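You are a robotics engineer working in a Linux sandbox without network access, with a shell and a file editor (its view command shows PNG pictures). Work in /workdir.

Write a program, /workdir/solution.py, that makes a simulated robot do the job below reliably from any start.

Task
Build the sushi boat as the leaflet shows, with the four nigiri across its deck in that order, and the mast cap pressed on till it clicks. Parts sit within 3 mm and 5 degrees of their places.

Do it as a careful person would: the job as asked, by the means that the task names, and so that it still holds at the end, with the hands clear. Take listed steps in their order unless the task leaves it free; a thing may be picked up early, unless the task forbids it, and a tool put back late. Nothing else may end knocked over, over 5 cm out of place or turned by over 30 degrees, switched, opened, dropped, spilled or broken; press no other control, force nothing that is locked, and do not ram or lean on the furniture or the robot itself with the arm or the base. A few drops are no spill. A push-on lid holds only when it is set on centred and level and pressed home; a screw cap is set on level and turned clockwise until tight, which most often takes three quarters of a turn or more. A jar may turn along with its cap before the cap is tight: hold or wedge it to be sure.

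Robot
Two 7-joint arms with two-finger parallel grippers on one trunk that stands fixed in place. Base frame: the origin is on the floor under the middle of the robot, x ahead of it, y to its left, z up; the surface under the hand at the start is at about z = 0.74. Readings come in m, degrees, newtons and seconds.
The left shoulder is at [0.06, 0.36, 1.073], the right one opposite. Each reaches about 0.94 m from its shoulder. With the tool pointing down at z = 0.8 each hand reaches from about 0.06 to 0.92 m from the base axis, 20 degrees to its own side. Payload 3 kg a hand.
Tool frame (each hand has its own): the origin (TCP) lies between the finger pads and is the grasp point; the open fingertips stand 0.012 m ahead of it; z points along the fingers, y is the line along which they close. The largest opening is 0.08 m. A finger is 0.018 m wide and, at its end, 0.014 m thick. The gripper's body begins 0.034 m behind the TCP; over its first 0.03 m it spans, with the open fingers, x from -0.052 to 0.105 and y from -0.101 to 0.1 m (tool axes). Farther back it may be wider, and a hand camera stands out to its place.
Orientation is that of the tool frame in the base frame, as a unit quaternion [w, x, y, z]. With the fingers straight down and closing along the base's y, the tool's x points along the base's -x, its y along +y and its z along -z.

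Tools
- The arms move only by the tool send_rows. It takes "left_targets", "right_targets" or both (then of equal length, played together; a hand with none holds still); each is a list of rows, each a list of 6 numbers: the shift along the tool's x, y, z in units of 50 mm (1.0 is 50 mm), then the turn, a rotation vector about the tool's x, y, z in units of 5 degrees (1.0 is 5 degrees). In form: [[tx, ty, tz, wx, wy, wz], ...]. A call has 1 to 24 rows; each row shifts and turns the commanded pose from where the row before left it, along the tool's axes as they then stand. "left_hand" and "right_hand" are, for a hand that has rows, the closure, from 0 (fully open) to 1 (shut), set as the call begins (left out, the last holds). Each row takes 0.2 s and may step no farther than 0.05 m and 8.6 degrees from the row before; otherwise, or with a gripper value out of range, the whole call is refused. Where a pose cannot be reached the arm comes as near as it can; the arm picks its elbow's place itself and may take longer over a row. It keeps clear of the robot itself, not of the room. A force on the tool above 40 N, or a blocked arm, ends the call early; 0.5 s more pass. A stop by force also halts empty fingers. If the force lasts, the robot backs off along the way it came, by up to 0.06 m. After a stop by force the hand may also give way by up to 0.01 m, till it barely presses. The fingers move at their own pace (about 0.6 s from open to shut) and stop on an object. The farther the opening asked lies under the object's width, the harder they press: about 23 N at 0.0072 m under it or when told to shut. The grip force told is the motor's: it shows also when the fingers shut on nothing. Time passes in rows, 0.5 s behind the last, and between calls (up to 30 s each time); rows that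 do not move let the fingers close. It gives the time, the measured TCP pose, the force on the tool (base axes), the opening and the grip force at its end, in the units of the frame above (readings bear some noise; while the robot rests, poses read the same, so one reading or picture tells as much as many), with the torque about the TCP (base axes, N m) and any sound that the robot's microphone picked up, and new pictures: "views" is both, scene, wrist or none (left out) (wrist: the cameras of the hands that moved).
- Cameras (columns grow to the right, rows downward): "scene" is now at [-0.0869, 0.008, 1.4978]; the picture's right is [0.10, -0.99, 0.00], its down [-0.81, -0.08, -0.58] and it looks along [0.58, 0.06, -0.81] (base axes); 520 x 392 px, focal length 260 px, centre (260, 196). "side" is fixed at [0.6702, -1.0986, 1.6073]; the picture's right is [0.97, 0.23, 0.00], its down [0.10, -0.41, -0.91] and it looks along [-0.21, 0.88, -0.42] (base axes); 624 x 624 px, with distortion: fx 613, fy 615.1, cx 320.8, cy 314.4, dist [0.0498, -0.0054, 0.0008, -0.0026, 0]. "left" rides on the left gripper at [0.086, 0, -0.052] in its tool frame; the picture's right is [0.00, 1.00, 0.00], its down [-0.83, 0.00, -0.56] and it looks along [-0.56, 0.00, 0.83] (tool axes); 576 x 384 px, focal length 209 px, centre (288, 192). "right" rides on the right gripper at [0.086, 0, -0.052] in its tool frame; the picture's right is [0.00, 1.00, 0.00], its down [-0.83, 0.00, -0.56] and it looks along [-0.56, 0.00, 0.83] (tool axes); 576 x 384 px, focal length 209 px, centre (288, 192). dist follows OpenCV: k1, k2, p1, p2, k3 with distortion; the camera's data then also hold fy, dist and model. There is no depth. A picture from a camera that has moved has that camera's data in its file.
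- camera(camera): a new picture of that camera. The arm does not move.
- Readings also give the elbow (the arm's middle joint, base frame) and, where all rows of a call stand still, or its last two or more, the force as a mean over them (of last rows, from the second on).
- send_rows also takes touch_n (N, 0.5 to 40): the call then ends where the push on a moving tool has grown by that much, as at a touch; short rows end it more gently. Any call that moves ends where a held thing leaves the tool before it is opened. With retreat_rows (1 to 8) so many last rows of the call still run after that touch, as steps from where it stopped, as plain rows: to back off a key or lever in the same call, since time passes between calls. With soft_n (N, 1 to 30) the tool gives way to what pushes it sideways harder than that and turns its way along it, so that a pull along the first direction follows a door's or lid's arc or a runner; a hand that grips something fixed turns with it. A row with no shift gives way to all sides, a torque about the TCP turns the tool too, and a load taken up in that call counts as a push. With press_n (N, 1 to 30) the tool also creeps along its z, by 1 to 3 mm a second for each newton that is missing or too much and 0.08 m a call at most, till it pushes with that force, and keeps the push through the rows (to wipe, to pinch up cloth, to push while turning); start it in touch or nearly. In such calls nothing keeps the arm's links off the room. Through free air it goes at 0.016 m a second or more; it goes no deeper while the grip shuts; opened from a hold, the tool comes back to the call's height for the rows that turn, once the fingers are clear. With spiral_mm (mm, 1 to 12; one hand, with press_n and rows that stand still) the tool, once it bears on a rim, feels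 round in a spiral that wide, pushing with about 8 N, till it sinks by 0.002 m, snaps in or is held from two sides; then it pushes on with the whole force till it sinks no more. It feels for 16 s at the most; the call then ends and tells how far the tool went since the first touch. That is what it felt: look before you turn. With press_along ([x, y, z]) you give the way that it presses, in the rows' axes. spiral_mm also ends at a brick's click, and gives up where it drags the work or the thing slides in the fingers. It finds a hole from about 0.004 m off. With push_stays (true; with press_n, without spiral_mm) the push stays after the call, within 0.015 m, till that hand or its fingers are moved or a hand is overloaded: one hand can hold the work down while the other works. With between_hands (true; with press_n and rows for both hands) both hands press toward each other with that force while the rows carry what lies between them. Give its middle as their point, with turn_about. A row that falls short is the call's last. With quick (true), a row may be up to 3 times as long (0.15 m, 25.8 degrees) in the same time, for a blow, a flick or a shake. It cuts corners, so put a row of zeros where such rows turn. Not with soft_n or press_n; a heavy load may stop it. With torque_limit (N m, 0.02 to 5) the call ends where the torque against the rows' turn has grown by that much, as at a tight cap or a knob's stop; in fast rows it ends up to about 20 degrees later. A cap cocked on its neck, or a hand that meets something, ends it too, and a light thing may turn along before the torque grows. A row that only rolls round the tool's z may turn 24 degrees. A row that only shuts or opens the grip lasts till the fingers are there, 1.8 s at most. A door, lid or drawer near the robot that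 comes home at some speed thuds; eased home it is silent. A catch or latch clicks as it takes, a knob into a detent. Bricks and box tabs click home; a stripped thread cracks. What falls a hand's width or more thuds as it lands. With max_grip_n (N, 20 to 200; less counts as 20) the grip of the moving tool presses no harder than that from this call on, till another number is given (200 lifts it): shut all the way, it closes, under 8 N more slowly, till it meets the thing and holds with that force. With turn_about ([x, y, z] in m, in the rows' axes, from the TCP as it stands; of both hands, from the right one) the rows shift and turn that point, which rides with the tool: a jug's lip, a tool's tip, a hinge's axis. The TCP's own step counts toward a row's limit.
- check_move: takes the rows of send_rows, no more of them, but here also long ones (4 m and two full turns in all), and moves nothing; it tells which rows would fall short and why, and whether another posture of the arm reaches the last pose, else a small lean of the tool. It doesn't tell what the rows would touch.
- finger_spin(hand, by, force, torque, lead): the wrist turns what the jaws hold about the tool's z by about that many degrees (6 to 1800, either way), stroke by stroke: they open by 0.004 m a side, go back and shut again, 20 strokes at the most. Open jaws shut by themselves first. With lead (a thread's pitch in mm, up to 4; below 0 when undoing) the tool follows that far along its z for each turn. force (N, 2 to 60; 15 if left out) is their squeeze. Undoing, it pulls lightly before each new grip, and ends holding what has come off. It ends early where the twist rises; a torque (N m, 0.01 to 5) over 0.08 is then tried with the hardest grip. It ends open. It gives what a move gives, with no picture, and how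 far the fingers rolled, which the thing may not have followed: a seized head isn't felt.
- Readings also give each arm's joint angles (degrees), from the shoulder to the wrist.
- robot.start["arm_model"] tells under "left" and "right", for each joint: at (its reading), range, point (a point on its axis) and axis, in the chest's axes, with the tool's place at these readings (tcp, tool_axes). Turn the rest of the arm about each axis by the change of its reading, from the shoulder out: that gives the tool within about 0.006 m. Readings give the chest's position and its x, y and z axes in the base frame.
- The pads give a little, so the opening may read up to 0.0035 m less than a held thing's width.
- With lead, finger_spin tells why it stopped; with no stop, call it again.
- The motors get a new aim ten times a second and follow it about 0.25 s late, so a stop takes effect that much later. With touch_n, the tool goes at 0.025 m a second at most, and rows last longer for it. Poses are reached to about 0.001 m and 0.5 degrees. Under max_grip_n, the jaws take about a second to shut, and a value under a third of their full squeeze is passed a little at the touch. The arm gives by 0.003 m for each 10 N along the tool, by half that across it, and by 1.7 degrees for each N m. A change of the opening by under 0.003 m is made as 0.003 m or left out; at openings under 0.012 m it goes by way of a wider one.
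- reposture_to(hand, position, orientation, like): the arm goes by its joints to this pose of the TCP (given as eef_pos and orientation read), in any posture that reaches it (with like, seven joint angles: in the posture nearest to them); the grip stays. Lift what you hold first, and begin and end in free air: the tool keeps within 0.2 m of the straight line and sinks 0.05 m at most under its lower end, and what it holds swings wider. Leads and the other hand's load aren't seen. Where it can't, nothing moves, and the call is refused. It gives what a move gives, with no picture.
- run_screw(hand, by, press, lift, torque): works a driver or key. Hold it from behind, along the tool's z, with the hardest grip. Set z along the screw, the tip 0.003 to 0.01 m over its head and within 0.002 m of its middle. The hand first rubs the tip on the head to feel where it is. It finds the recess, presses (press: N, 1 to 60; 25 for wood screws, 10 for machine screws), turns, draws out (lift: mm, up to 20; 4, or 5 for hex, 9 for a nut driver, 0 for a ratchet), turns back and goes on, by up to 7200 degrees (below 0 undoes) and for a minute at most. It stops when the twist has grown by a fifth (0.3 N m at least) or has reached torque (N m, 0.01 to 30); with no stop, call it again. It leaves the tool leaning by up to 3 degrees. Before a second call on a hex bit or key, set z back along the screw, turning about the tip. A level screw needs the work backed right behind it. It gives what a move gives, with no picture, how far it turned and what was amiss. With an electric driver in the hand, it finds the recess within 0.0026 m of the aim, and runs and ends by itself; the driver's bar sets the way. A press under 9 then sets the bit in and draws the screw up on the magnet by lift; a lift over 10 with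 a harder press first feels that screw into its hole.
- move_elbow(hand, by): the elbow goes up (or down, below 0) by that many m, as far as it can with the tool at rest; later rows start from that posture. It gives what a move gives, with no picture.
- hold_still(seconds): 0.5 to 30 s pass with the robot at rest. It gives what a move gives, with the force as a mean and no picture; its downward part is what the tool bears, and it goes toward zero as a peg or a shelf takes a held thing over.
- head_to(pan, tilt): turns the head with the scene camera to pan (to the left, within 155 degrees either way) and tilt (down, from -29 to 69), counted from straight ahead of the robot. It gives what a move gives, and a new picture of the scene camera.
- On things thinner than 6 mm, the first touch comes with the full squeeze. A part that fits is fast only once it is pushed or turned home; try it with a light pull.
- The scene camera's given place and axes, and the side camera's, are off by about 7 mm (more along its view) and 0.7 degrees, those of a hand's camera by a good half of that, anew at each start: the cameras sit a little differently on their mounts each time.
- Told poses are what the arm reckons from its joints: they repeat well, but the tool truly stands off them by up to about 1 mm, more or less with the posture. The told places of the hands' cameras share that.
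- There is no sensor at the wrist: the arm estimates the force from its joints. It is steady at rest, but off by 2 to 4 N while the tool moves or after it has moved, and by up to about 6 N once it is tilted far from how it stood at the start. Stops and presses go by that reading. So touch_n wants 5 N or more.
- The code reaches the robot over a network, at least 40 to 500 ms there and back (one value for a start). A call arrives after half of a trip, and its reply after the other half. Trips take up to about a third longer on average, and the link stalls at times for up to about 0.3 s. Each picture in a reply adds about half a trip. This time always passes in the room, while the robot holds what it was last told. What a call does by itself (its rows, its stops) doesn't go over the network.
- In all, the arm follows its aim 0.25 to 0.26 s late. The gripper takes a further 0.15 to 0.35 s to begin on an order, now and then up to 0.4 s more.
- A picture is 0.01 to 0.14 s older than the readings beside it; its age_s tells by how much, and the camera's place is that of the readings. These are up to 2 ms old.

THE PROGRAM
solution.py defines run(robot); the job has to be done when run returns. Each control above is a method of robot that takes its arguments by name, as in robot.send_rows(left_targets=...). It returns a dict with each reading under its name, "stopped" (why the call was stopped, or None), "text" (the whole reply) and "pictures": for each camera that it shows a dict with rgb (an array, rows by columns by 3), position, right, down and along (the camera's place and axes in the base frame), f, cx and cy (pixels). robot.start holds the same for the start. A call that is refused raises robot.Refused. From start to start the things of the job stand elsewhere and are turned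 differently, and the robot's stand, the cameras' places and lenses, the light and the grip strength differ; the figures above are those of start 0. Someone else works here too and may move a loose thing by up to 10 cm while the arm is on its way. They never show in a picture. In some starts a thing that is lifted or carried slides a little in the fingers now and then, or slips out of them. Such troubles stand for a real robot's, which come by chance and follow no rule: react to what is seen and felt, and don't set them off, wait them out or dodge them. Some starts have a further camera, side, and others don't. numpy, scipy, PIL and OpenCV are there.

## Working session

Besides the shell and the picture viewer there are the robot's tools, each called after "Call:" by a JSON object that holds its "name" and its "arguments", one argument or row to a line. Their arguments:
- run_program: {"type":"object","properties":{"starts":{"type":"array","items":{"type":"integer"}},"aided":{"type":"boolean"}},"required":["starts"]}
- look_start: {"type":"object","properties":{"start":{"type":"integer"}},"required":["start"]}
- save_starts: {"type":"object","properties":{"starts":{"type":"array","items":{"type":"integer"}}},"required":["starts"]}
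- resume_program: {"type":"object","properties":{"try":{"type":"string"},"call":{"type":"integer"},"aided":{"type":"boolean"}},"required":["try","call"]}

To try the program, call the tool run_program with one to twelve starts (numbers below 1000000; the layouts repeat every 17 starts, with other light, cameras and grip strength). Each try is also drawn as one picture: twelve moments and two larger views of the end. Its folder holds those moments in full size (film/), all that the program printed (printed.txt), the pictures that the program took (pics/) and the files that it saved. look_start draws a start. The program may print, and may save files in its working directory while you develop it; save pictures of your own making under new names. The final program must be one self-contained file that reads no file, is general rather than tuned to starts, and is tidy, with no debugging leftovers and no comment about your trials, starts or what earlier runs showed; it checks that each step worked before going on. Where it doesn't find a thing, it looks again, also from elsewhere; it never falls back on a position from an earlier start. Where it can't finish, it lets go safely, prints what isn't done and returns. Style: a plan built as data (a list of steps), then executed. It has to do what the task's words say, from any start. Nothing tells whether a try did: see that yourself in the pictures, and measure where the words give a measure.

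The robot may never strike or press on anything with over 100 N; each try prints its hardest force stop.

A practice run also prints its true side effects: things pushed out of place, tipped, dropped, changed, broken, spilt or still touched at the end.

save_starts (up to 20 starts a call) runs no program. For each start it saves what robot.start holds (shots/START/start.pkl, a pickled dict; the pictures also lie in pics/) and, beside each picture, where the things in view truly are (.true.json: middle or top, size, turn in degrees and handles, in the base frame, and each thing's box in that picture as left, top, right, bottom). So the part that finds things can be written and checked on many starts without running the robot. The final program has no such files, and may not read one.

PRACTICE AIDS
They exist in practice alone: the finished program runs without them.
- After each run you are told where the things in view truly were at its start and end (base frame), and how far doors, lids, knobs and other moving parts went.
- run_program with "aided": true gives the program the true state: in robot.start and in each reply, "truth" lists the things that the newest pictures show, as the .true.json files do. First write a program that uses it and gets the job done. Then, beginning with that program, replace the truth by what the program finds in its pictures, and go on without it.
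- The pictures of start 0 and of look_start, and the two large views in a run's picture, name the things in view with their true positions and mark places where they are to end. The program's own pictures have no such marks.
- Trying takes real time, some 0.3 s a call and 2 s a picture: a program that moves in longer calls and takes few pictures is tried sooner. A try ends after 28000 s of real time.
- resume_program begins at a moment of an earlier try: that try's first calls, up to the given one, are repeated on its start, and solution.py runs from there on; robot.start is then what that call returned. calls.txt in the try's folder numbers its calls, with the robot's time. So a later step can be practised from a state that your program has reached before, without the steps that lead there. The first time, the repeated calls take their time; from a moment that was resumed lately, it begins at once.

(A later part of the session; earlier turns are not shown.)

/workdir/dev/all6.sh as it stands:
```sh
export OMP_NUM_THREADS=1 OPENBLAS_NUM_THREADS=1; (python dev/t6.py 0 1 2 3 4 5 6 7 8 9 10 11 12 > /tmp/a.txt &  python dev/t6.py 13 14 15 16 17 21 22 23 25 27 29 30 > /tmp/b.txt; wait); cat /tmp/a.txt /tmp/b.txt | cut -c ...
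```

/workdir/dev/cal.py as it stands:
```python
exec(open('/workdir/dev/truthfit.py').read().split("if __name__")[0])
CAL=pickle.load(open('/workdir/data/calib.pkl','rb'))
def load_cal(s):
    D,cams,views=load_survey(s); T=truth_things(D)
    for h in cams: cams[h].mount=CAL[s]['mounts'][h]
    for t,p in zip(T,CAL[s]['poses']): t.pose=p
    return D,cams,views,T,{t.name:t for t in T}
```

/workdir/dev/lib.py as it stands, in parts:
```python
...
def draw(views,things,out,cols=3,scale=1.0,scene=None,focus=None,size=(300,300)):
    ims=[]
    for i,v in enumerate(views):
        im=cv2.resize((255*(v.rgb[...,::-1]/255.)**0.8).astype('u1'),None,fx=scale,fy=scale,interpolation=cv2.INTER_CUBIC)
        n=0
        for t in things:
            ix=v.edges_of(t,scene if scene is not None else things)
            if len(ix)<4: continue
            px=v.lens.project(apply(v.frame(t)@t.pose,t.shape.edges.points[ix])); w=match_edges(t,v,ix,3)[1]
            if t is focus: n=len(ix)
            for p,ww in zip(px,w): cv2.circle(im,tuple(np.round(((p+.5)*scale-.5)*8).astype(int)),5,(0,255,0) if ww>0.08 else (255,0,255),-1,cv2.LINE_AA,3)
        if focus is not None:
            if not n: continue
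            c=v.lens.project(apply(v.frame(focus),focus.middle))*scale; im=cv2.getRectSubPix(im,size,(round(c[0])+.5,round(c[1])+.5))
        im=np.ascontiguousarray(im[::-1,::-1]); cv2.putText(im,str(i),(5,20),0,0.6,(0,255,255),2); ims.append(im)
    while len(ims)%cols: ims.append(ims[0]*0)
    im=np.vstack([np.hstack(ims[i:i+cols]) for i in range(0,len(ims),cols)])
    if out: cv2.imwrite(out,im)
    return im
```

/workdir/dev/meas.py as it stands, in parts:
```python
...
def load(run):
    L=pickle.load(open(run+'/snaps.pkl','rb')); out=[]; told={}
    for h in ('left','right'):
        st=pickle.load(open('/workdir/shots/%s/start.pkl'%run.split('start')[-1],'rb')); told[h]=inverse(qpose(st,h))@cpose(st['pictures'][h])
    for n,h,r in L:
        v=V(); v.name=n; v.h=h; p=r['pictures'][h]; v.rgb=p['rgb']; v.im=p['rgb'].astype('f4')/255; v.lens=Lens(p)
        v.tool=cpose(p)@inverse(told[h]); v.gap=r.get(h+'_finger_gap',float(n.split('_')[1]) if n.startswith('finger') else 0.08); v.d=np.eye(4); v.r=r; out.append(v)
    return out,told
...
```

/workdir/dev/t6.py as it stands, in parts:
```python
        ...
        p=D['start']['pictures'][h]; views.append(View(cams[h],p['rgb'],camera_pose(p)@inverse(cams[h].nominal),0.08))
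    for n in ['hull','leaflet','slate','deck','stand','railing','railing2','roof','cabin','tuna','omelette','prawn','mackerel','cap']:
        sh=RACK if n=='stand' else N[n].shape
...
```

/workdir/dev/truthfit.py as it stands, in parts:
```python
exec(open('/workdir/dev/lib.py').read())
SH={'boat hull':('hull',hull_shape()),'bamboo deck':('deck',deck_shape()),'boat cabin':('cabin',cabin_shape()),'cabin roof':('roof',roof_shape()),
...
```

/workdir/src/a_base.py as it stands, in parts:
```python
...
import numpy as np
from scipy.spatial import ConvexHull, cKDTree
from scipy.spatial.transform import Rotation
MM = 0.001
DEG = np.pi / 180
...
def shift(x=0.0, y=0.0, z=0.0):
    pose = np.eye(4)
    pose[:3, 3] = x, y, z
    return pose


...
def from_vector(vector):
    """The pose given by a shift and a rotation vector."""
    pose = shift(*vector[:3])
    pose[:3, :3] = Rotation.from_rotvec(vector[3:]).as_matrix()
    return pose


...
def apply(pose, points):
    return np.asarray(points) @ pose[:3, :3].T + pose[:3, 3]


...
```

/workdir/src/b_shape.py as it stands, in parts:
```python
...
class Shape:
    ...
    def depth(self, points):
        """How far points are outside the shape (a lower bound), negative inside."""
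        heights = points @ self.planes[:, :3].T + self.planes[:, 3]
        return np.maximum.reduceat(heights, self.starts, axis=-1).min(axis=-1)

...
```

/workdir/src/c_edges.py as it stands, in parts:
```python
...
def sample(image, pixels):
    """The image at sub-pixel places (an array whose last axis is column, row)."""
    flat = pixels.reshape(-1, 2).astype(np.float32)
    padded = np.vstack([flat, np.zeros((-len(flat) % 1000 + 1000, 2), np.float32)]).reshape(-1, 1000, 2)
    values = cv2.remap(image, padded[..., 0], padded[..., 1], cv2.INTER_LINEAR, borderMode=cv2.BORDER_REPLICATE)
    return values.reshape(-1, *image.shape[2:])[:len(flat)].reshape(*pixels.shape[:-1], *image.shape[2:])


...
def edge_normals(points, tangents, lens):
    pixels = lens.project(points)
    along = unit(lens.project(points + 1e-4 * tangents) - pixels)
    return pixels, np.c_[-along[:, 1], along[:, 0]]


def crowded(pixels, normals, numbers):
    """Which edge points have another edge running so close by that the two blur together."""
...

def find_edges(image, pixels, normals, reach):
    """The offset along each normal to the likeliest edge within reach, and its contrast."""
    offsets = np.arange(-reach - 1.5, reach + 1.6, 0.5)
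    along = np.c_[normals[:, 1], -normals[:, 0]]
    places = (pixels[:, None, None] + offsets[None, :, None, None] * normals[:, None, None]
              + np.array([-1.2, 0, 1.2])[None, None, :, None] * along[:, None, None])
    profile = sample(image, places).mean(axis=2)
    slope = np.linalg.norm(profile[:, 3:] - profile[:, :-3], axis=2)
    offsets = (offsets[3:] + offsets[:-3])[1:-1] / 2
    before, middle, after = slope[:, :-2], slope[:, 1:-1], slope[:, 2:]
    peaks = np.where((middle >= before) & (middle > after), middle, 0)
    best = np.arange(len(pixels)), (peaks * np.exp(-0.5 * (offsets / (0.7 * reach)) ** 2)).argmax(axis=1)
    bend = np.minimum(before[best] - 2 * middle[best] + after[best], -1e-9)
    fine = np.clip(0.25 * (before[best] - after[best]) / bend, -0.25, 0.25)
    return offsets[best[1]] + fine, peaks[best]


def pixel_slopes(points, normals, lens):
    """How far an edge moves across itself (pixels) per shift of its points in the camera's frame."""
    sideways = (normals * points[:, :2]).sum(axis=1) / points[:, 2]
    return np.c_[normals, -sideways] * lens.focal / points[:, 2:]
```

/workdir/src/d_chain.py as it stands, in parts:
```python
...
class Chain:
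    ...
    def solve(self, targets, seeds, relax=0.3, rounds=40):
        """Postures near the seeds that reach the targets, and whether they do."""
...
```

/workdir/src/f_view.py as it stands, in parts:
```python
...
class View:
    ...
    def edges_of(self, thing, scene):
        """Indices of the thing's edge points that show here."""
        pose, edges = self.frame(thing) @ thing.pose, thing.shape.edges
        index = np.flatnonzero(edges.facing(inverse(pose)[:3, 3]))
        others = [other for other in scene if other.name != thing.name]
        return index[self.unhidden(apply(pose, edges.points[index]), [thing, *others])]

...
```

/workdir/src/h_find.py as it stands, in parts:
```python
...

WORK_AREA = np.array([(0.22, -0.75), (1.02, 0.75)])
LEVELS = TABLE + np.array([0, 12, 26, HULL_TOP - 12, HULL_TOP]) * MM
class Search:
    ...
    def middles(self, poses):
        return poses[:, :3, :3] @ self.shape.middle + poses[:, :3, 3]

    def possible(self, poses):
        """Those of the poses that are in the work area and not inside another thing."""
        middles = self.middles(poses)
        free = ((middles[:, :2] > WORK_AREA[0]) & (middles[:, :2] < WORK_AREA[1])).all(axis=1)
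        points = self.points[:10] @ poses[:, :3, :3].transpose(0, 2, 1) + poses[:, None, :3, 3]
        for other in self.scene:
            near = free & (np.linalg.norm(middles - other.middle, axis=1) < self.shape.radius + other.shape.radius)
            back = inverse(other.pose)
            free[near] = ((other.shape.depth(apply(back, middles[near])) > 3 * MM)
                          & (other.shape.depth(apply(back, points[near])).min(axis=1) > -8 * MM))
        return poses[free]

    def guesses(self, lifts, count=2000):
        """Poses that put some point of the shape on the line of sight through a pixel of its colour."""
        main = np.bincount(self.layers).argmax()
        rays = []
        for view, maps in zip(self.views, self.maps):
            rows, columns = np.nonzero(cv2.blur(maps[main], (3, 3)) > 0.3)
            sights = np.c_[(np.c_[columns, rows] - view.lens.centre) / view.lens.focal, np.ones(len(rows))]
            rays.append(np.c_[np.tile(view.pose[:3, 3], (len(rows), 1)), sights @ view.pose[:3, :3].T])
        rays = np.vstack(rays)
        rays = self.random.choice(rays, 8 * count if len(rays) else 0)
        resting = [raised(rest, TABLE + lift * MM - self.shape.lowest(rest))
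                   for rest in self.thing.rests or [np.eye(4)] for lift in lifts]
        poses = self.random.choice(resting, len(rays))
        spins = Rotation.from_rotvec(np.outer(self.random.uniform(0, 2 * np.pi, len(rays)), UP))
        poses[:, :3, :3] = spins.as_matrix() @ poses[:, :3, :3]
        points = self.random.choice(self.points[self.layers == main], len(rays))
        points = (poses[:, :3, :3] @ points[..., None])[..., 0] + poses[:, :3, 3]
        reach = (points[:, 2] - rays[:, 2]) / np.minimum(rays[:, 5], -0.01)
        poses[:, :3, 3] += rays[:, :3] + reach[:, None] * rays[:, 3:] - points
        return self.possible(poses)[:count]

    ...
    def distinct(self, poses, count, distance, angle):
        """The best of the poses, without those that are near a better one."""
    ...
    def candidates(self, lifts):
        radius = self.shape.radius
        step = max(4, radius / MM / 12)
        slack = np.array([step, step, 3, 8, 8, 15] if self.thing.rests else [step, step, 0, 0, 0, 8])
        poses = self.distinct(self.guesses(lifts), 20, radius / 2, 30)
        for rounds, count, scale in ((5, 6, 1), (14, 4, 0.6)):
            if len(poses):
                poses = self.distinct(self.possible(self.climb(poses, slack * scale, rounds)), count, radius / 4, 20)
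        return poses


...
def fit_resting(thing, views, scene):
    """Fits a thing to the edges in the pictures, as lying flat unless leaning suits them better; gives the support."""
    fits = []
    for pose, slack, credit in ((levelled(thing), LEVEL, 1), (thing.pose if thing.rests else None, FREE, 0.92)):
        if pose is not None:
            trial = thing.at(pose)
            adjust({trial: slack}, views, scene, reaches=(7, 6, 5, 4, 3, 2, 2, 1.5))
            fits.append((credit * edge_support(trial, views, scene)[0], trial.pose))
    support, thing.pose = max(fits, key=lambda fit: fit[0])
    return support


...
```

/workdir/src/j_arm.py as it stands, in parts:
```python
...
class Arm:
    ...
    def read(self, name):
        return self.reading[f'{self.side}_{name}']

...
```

View /workdir/v/d.png

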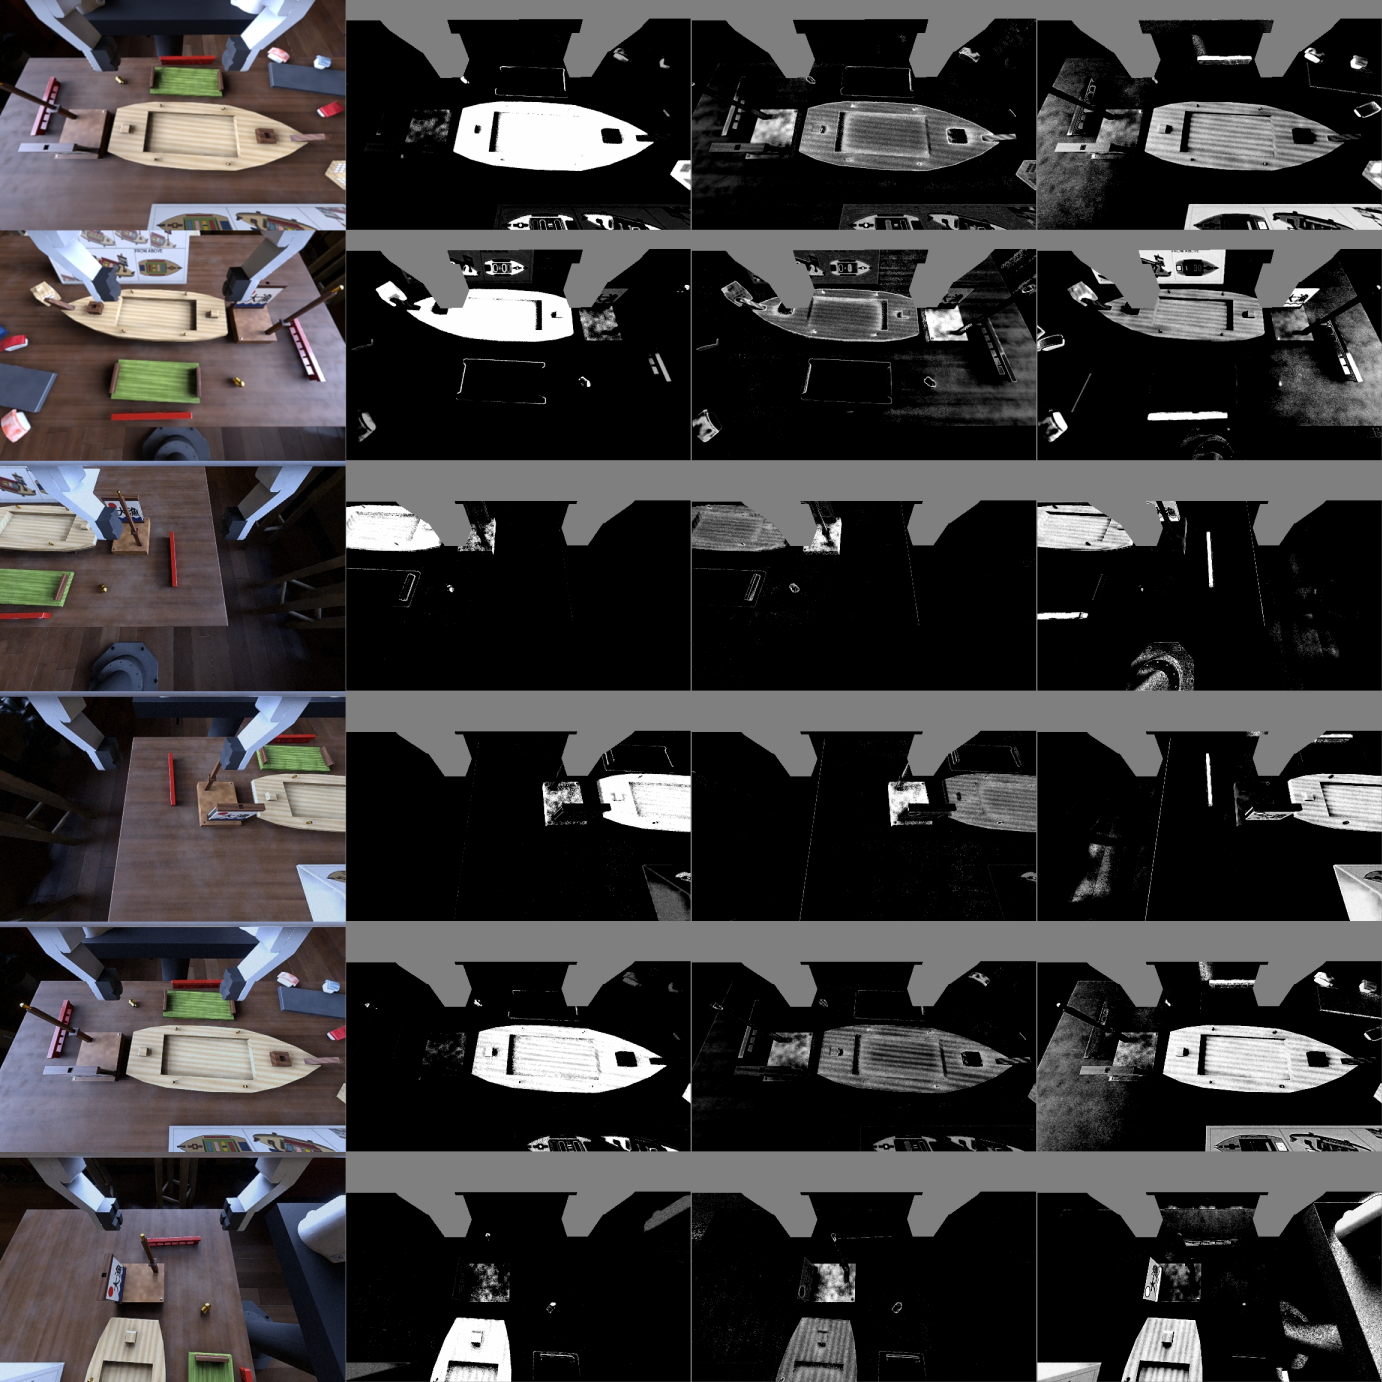

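```bash
cd /workdir && python - <<'E'
p='src/c_edges.py'; s=open(p).read()
a=s.index("def find_edges("); b=s.index("def pixel_slopes(")
s=s[:a]+'''def contrasts(image, pixels, normals, reach):
    """How fast the colour changes along each normal, at every half pixel from -reach to reach."""
    offsets = np.arange(-reach - 0.75, reach + 0.8, 0.5)
    along = np.c_[normals[:, 1], -normals[:, 0]]
    places = pixels[:, None] + offsets[:, None] * normals[:, None]
    profile = sum(sample(image, places + aside * along[:, None]) for aside in (-1.2, 0, 1.2)) / 3
    change = profile[:, 3:] - profile[:, :-3]
    return np.sqrt(np.einsum('ijk,ijk->ij', change, change))


def find_edges(image, pixels, normals, reach):
    """The offset along each normal to the likeliest edge within reach, and its contrast."""
    slope = contrasts(image, pixels, normals, reach + 0.5)
    offsets = np.arange(-reach, reach + 0.1, 0.5)
    before, middle, after = slope[:, :-2], slope[:, 1:-1], slope[:, 2:]
    peaks = np.where((middle >= before) & (middle > after), middle, 0)
    best = np.arange(len(pixels)), (peaks * np.exp(-0.5 * (offsets / (0.7 * reach)) ** 2)).argmax(axis=1)
    bend = np.minimum(before[best] - 2 * middle[best] + after[best], -1e-9)
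    fine = np.clip(0.25 * (before[best] - after[best]) / bend, -0.25, 0.25)
    return offsets[best[1]] + fine, peaks[best]


'''+s[b:]
open(p,'w').write(s)
E
cat > src/g_fit.py <<'E'


# ---------------------------------------------------------------- fitting poses
# A slack tells how far a pose may be off: in mm along, then in degrees about, each axis of its frame.

FIT_UNITS = np.repeat([MM, DEG], 3)
FREE = (5, 5, 4, 8, 8, 8)
LEVEL = (8, 8, 0.5, 0.2, 0.2, 8)
MOUNT_SLACK = (3, 3, 7, 0.3, 0.3, 0.3)


def nudged(thing, step):
    """The thing's pose after a shift and a turn about its middle."""
    middle = thing.middle
    return shift(*middle) @ from_vector(step * FIT_UNITS) @ shift(*-middle) @ thing.pose


class Trace:
    """Edge points of a thing in a picture, and how fast they move across their edges with its pose or the camera's."""

    def __init__(self, thing, view, index):
        frame, edges = view.frame(thing), thing.shape.edges
        pose = frame @ thing.pose
        points = apply(pose, edges.points[index])
        self.view, self.numbers = view, edges.numbers[index]
        self.pixels, self.normals = edge_normals(points, edges.tangents[index] @ pose[:3, :3].T, view.lens)
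        slopes = pixel_slopes(points, self.normals, view.lens)
        twists = np.cross(points - apply(frame, thing.middle), slopes)
        self.by_thing = np.c_[slopes @ frame[:3, :3], twists @ frame[:3, :3]] * FIT_UNITS
        self.by_camera = -np.c_[slopes, np.cross(points, slopes)] * FIT_UNITS

    def match(self, reach):
        """Offsets to the edges in the picture, and how far each can be trusted."""
        offsets, contrast = find_edges(self.view.image, self.pixels, self.normals, reach)
        weights = np.minimum(1, contrast / max(0.12, 0.05 * reach)) ** 2 / (1 + (offsets / (0.3 * reach)) ** 2) ** 2
        return offsets, weights * np.where(crowded(self.pixels, self.normals, self.numbers), 0.1, 1)


def traces(thing, views, scene):
    shown = [(view, view.edges_of(thing, scene)) for view in views]
    return [Trace(thing, view, index) for view, index in shown if len(index) > 3]


def scan(thing, slack, views, scene, reach=24):
    """Moves a thing to where, within its slack, its edges meet the most contrast."""
    found, random = traces(thing, views, scene), np.random.default_rng(0)
    if not found:
        return
    keep = random.permutation(sum(len(trace.pixels) for trace in found))[:800]
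    slopes = np.vstack([trace.by_thing for trace in found])[keep]
    profiles = np.vstack([contrasts(trace.view.image, trace.pixels, trace.normals, reach) for trace in found])[keep]
    profiles = profiles / (profiles + 0.15)
    profiles[:, [0, -1]] = profiles.mean()
    steps = np.zeros((1, 6))
    for scale, blur in ((1, 3), (0.5, 2.5), (0.3, 2), (0.2, 1.5), (0.1, 1), (0.05, 1)):
        steps = np.vstack([steps, random.choice(steps, 1200) + random.normal(size=(1200, 6)) * slack * scale])
        places = np.clip(np.rint(2 * (steps @ slopes.T + reach)), 0, 4 * reach).astype(int)
        scores = gaussian_filter1d(profiles, blur, axis=1)[np.arange(len(keep)), places].mean(axis=1)
        steps = steps[np.argsort(0.002 * ((steps / slack) ** 2).sum(axis=1) - scores)[:20]]
    thing.pose = nudged(thing, steps[0])


def adjust(slacks, views, scene, reaches=(3, 3, 2, 2, 1.5, 1.5), cameras=()):
    """Moves things, each with its slack, and cameras on their mounts, till the edges fall on those in the pictures."""
    movers = [*slacks, *cameras]
    stiffness = 1 / np.ravel([*slacks.values()] + [MOUNT_SLACK] * len(cameras)) ** 2.0
    moved = np.zeros((len(movers), 6))
    for number, reach in enumerate(reaches):
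        if number % 4 == 0:
            shown = {(thing, view): view.edges_of(thing, scene) for thing in slacks for view in views}
        matrix, pull = np.diag(stiffness), -stiffness * moved.ravel()
        for (thing, view), index in shown.items():
            if len(index) > 3:
                trace = Trace(thing, view, index)
                offsets, weights = trace.match(reach)
                slopes = np.zeros((len(index), len(movers), 6))
                slopes[:, movers.index(thing)] = trace.by_thing
                if view.camera in cameras:
                    slopes[:, movers.index(view.camera)] = trace.by_camera
                slopes = slopes.reshape(len(index), -1)
                matrix += slopes.T @ (slopes * weights[:, None])
                pull += slopes.T @ (weights * offsets)
        steps = np.linalg.solve(matrix, pull).reshape(-1, 6)
        moved += steps
        for mover, step in zip(movers, steps):
            if mover in slacks:
                mover.pose = nudged(mover, step)
            else:
                mover.mount = mover.mount @ from_vector(step * FIT_UNITS)


def edge_support(thing, views, scene):
    """The share of the thing's edge points in view that lie on an edge of the picture."""
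    hits = [trace.match(3)[1] > 0.08 for trace in traces(thing, views, scene)]
    return np.concatenate(hits).mean() if hits else 0


def fit(thing, slack, views, scene):
    """Fits a thing to the edges in the pictures and gives the support that it finds there."""
    scan(thing, slack, views, scene)
    adjust({thing: slack}, views, scene)
    return edge_support(thing, views, scene)
E
python - <<'E'
p='/workdir/src/h_find.py'; s=open(p).read()
s=s.replace("""            adjust({trial: slack}, views, scene, reaches=(7, 6, 5, 4, 3, 2, 2, 1.5))
            fits.append((credit * edge_support(trial, views, scene)[0], trial.pose))
""","""            fits.append((credit * fit(trial, slack, views, scene), trial.pose))
""").replace("key=lambda fit: fit[0]","key=lambda pair: pair[0]")
s=s.replace("self.points[:10]","self.points[:15]").replace("(other.shape.depth(apply(back, points[near])).min(axis=1) > -8 * MM))","((other.shape.depth(apply(back, points[near])) < -3 * MM).sum(axis=1) < 4))")
open(p,'w').write(s)
p='/workdir/src/a_base.py'; s=open(p).read()
s=s.replace("from scipy.spatial import","from scipy.ndimage import gaussian_filter1d\nfrom scipy.spatial import")
open(p,'w').write(s)
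p='/workdir/dev/lib.py'; s=open(p).read()
s=s.replace("w=match_edges(t,v,ix,3)[1]","w=Trace(t,v,ix).match(3)[1]")
open(p,'w').write(s)
E
bash dev/all6.sh
```

```text
 0 20s
 1 18s
 2 19s
 3 tuna 1/5  17s
 4 18s
 5 leaf 7/0  rail 1/6  cap 0/6  20s
 6 stan 478/2![ 0.98 -0.66  0.8 ] cap 3/55! 18s
 7 leaf 5/0  stan 532/138![ 0.99 -0.63  0.8 ] 19s
 8 stand NONE! 16s
 9 cap 0/5  17s
10 rail 2/5  18s
11 rail 1/5  19s
12 leaf 8/0  stan 848/180![1.   0.39 0.8 ] 21s
13 22s
14 leaf 8/0  19s
15 cap 1/19! 20s
16 leaf 5/0  19s
17 18s
21 cap 3/164! 17s
22 19s
23 leaf 4/0  stan 691/111![1.03 0.2  0.8 ] omel 3/1  cap 1/8  20s
25 18s
27 19s
29 leaf 6/0  22s
30 19s
```

```bash
cd /workdir && python - <<'E'
p='/workdir/src/h_find.py'; s=open(p).read()
a=s.index("    def guesses("); b=s.index("        resting = [")
s=s[:a]+'''    def guesses(self, layer, lifts, count):
        """Poses that put some point of one material on the line of sight through a pixel of its colour."""
        rays = []
        for view, maps in zip(self.views, self.maps):
            rows, columns = np.nonzero(cv2.blur(maps[layer], (3, 3)) > 0.3)
            sights = np.c_[(np.c_[columns, rows] - view.lens.centre) / view.lens.focal, np.ones(len(rows))]
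            rays.append(np.c_[np.tile(view.pose[:3, 3], (len(rows), 1)), sights @ view.pose[:3, :3].T])
        rays = np.vstack(rays)
        rays = self.random.choice(rays, 8 * count if len(rays) else 0)
'''+s[b:]
s=s.replace("self.layers == main","self.layers == layer")
s=s.replace("""        poses = self.distinct(self.guesses(lifts), 20, radius / 2, 30)
""","""        poses = np.vstack([self.guesses(layer, lifts, 10 * count) for layer, count in enumerate(np.bincount(self.layers))])
        poses = self.distinct(poses, 24, radius / 2, 30)
""")
s=s.replace("WORK_AREA = np.array([(0.22, -0.75), (1.02, 0.75)])","WORK_AREA = np.array([(0.22, -0.7), (0.86, 0.7)])")
s=s.replace("(middles[:, :2] < WORK_AREA[1])","(middles[:, :2] < WORK_AREA[1] + self.shape.radius / 2)")
open(p,'w').write(s)
p='/workdir/dev/t6.py'; s=open(p).read()
s=s.replace("'stand','railing','railing2'","'railing','railing2','stand'")
open(p,'w').write(s)
E
export OMP_NUM_THREADS=1 OPENBLAS_NUM_THREADS=1; python dev/t6.py 6 7 8 & python dev/t6.py 12 23 11; wait; python - <<'E'
import pickle
for s in (6,7,8,12,23,11):
  for r in pickle.load(open(f'/tmp/log{s}.pkl','rb')):
    if r[1]=='stand': print(s,r[1],*['%.2f'%x for x in r[2:]])
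E
```

```text
12 leaf 8/0! stan 1121/143![0.86 0.76 0.8 ] 24s
 6 stan 1143/141![0.92 0.75 0.8 ] 24s
 7 leaf 5/0  19s
23 leaf 4/0  stand NONE! omel 3/1  cap 1/5  22s
 8 stand NONE! 20s
11 rail 1/5  22s
6 stand 1142.60 141.43 0.01 0.15 0.17 1.00
6 stand 1110.92 47.16 -0.02 0.17 0.09 0.00
7 stand 0.28 0.07 0.28 2.44 0.60 1.00
7 stand 1046.48 29.50 0.03 0.43 0.05 0.00
7 stand 1054.46 76.31 0.05 0.37 0.09 0.00
7 stand 470.37 145.09 0.01 0.48 0.13 0.00
12 stand 558.85 49.11 -0.04 0.07 0.07 0.00
12 stand 1121.46 143.14 0.01 0.16 0.17 1.00
11 stand 0.10 0.02 0.20 2.29 0.61 1.00
11 stand 641.61 23.26 0.04 0.13 0.03 0.00
```

```bash
cd /workdir && wc -l src/*.py dev/*.py && cat src/a_base.py src/b_shape.py
```

```text
    95 src/a_base.py
   166 src/b_shape.py
    70 src/c_edges.py
    46 src/c_hues.py
    78 src/d_chain.py
   113 src/e_parts.py
    94 src/f_view.py
   102 src/g_fit.py
   147 src/h_find.py
   170 src/j_arm.py
     7 dev/cal.py
    13 dev/e1.py
    46 dev/e2.py
    38 dev/e3.py
    31 dev/e4.py
    31 dev/e5.py
    38 dev/e6.py
    26 dev/e7.py
    17 dev/e8.py
    32 dev/lib.py
    38 dev/m_hull.py
    12 dev/m_mast.py
    16 dev/m_nig.py
    75 dev/m_parts.py
    93 dev/meas.py
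     8 dev/mont.py
    16 dev/ortho.py
    44 dev/pal.py
     8 dev/sharp.py
    13 dev/sheet.py
    14 dev/sv.py
    21 dev/t1.py
    18 dev/t2.py
    15 dev/t3.py
    32 dev/t4.py
    24 dev/t5.py
    35 dev/t6.py
    24 dev/truthfit.py
    51 dev/xlib.py
    51 dev/xlib2.py
  1968 total
"""Builds the sushi boat with two arms, guided by the cameras on the hands.

Each part is a small solid model. Colour proposes where a part may lie, and fitting the model's edges
to the pictures gives its pose. Grips and paths are chosen by trying them against all the models.
"""
import itertools
from dataclasses import dataclass, field, replace
from functools import cached_property, lru_cache

import cv2
import numpy as np
from scipy.ndimage import gaussian_filter1d
from scipy.spatial import ConvexHull, cKDTree
from scipy.spatial.transform import Rotation

MM = 0.001
DEG = np.pi / 180
TABLE = 0.74
UP = np.array([0.0, 0.0, 1.0])


class Setback(Exception):
    """A step cannot go on as planned."""


# ---------------------------------------------------------------- poses (4 x 4 matrices)

def shift(x=0.0, y=0.0, z=0.0):
    pose = np.eye(4)
    pose[:3, 3] = x, y, z
    return pose


def turn(axis, degrees):
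    pose = np.eye(4)
    pose[:3, :3] = Rotation.from_euler(axis, degrees, degrees=True).as_matrix()
    return pose


def from_axes(position, axes):
    pose = shift(*position)
    pose[:3, :3] = Rotation.from_matrix(np.array(axes).T).as_matrix()
    return pose


def from_vector(vector):
    """The pose given by a shift and a rotation vector."""
    pose = shift(*vector[:3])
    pose[:3, :3] = Rotation.from_rotvec(vector[3:]).as_matrix()
    return pose


def to_vector(pose):
    return np.r_[pose[:3, 3], Rotation.from_matrix(pose[:3, :3]).as_rotvec()]


def inverse(pose):
    result = np.eye(4)
    result[:3, :3] = pose[:3, :3].T
    result[:3, 3] = -pose[:3, :3].T @ pose[:3, 3]
    return result


def apply(pose, points):
    return np.asarray(points) @ pose[:3, :3].T + pose[:3, 3]


def apart(first, second):
    """Distance (m) and angle (degrees) between two poses."""
    vector = to_vector(inverse(first) @ second)
    return np.linalg.norm(vector[:3]), np.linalg.norm(vector[3:]) / DEG


def line(start, end, stride, swing):
    """Poses from start to end, both included, in steps of at most stride (m) and swing (degrees)."""
    distance, angle = apart(start, end)
    count = int(np.ceil(max(distance / stride, angle / swing, 1)))
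    vector = to_vector(inverse(start) @ end)
    return [start @ from_vector(vector * k / count) for k in range(count + 1)]


def raised(pose, height):
    return shift(z=height) @ pose


def tilt_of(pose):
    return np.arccos(np.clip(pose[2, 2], -1, 1)) / DEG


def unit(vectors):
    vectors = np.asarray(vectors, float)
    return vectors / np.maximum(np.linalg.norm(vectors, axis=-1, keepdims=True), 1e-12)


POINT_DOWN = turn('y', 180)


# ---------------------------------------------------------------- shapes (unions of convex solids, sizes in mm)

class Solid:
    """A convex solid. A smooth one shows only its outline, one that isn't drawn shows no edges at all."""

    def __init__(self, corners, colour=None, smooth=False, drawn=True):
        self.corners = np.array(corners, float) * MM
        self.colour, self.smooth, self.drawn = colour, smooth, drawn
        self.hull = ConvexHull(self.corners)
        first = np.unique(np.round(self.hull.equations * [1, 1, 1, 100], 4), axis=0, return_index=True)[1]
        self.planes = self.hull.equations[first]
        self.middle = (self.corners.min(axis=0) + self.corners.max(axis=0)) / 2
        self.radius = np.linalg.norm(self.corners - self.middle, axis=1).max()

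    def edges(self):
        """The ends of each edge and the normals of the faces on its two sides."""
        normals = self.hull.equations[:, :3]
        for face, neighbours in enumerate(self.hull.neighbors):
            for k, other in enumerate(neighbours):
                if self.drawn and other > face and normals[face] @ normals[other] < 0.9995:
                    yield *self.corners[np.delete(self.hull.simplices[face], k)], normals[face], normals[other]

    def surface(self, spacing):
        """Points all over the faces, each followed by its normal."""
        rows = []
        for triangle, plane in zip(self.corners[self.hull.simplices], self.hull.equations):
            count = int(np.linalg.norm(triangle - np.roll(triangle, 1, axis=0), axis=1).max() / spacing * 1.5) + 1
            i, j = np.nonzero(np.add.outer(np.arange(count + 1), np.arange(count + 1)) <= count)
            points = np.c_[i, j, count - i - j] / count @ triangle
            rows.append(np.c_[points, np.tile(plane[:3], (len(points), 1))])
        rows = np.vstack(rows)
        return rows[np.unique(np.round(rows * np.repeat([1 / spacing, 1], 3)), axis=0, return_index=True)[1]]

    def hides(self, points, eye):
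        """Which of the lines from the points to the eye pass through the solid."""
        hidden = np.zeros(len(points), bool)
        near = passes_near(points, eye, self.middle, self.radius)
        if near.any():
            start = points[near] @ self.planes[:, :3].T + self.planes[:, 3] + 0.05 * MM
            end = self.planes[:, :3] @ eye + self.planes[:, 3]
            crossing = start / np.where(np.abs(start - end) < 1e-12, 1e-12, start - end)
            enter = np.where(start > end, crossing, 0).max(axis=1, initial=0)
            leave = np.where(start <= end, crossing, 1).min(axis=1, initial=1)
            hidden[near] = (enter < leave) & ~((start > 0) & (end > 0)).any(axis=1)
        return hidden


def passes_near(points, eye, middle, radius):
    offset = middle - eye
    return offset @ offset - (unit(points - eye) @ offset) ** 2 < radius ** 2


def ring(half_x, half_y, z, x=0.0, y=0.0):
    return [(x + i * half_x, y + j * half_y, z) for i, j in ((1, 1), (-1, 1), (-1, -1), (1, -1))]


def block(half_x, half_y, bottom, top, x=0.0, y=0.0):
    return ring(half_x, half_y, bottom, x, y) + ring(half_x, half_y, top, x, y)


def prism(outline, *heights):
    return [(x, y, z) for x, y in outline for z in heights]


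def lathe(profile, x=0.0, y=0.0):
    angles = np.arange(16) * np.pi / 8
    return [(x + r * np.cos(a), y + r * np.sin(a), z) for r, z in profile for a in angles]


def mirrored(half):
    return half + [(x, -y) for x, y in half[::-1]]


def loop(points):
    return list(zip(points, points[1:] + points[:1]))


class Edges:
    """Points along the edges of a shape, with their directions."""

    def __init__(self, shape):
        edges = [(*edge, solid.smooth) for solid in shape.solids for edge in solid.edges()]
        edges += [(np.array(start) * MM, np.array(end) * MM, UP, UP, False) for start, end in shape.lines]
        rows = []
        for number, (start, end, left, right, smooth) in enumerate(edges):
            count = max(1, int(np.linalg.norm(end - start) / (shape.spacing / 2)))
            for fraction in (np.arange(count) + 0.5) / count:
                rows.append([*(start + fraction * (end - start)), *unit(end - start), *left, *right,
                             smooth and left @ right > 0.6, left is right, number])
        rows = np.array(rows)
        rows = rows[(rows[:, 13] > 0) | self.exposed(shape, rows[:, :3], rows[:, 3:6], rows[:, 6:9])]
        self.points, self.tangents, self.left, self.right = (rows[:, k:k + 3] for k in (0, 3, 6, 9))
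        self.rounded, self.painted, self.numbers = rows[:, 12] > 0, rows[:, 13] > 0, rows[:, 14]

    @staticmethod
    def exposed(shape, points, tangents, normals):
        """False where an edge of one solid is buried in another or flush with it."""
        angles = (np.arange(48)[:, None] + 0.5) * np.pi / 24
        circle = normals[:, None] * np.cos(angles) + np.cross(tangents, normals)[:, None] * np.sin(angles)
        filled = (shape.depth(points[:, None] + 0.2 * MM * circle) < 1e-9).sum(axis=1)
        return (filled != 24) & (filled < 44)

    def facing(self, eye):
        """Which of the points can show as an edge from the eye."""
        rays = eye - self.points
        left, right = (self.left * rays).sum(axis=1) > 0, (self.right * rays).sum(axis=1) > 0
        return np.where(self.rounded, left != right, left | right | self.painted)


class Skin:
    """Points on the surface of a shape, with their normals and colours."""

    def __init__(self, shape):
        parts = [solid.surface(shape.spacing) for solid in shape.solids]
        rows = np.vstack(parts)
        colours = np.repeat([solid.colour or '' for solid in shape.solids], [len(part) for part in parts])
        outside = shape.depth(rows[:, :3] + 0.3 * MM * rows[:, 3:]) > 0
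        self.points, self.normals, self.colours = rows[outside, :3], rows[outside, 3:], colours[outside]


class Shape:
    def __init__(self, solids, lines=(), spacing=3.0):
        self.solids, self.lines, self.spacing = solids, lines, spacing * MM
        self.corners = np.vstack([solid.corners for solid in solids])
        self.low, self.high = self.corners.min(axis=0), self.corners.max(axis=0)
        self.middle = (self.low + self.high) / 2
        self.radius = np.linalg.norm(self.corners - self.middle, axis=1).max()
        self.planes = np.vstack([solid.planes for solid in solids])
        self.starts = np.cumsum([0] + [len(solid.planes) for solid in solids[:-1]])

    @cached_property
    def edges(self):
        return Edges(self)

    @cached_property
    def skin(self):
        return Skin(self)

    @cached_property
    def probes(self):
        """Indices of a few hundred points of the skin whose colours stand out from the table."""
        index = np.flatnonzero(~np.isin(self.skin.colours, ['', 'walnut']))
        return np.random.default_rng(0).permutation(index)[:240]

    def depth(self, points):
        """How far points are outside the shape (a lower bound), negative inside."""
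        heights = points @ self.planes[:, :3].T + self.planes[:, 3]
        return np.maximum.reduceat(heights, self.starts, axis=-1).min(axis=-1)

    def hides(self, points, eye):
        hidden = np.zeros(len(points), bool)
        near = passes_near(points, eye, self.middle, self.radius)
        if near.any():
            hidden[near] = np.any([solid.hides(points[near], eye) for solid in self.solids], axis=0)
        return hidden

    def lowest(self, pose):
        return apply(pose, self.corners)[:, 2].min()

    def clearance(self, pose, obstacles, limit=0.03):
        """The distance, up to the limit, from the shape at this pose to the table and to a cloud of points."""
        local = apply(inverse(pose), obstacles)
        near = local[((local > self.low - limit) & (local < self.high + limit)).all(axis=1)]
        return min(self.depth(near).min() if len(near) else limit, self.lowest(pose) - TABLE, limit)
```

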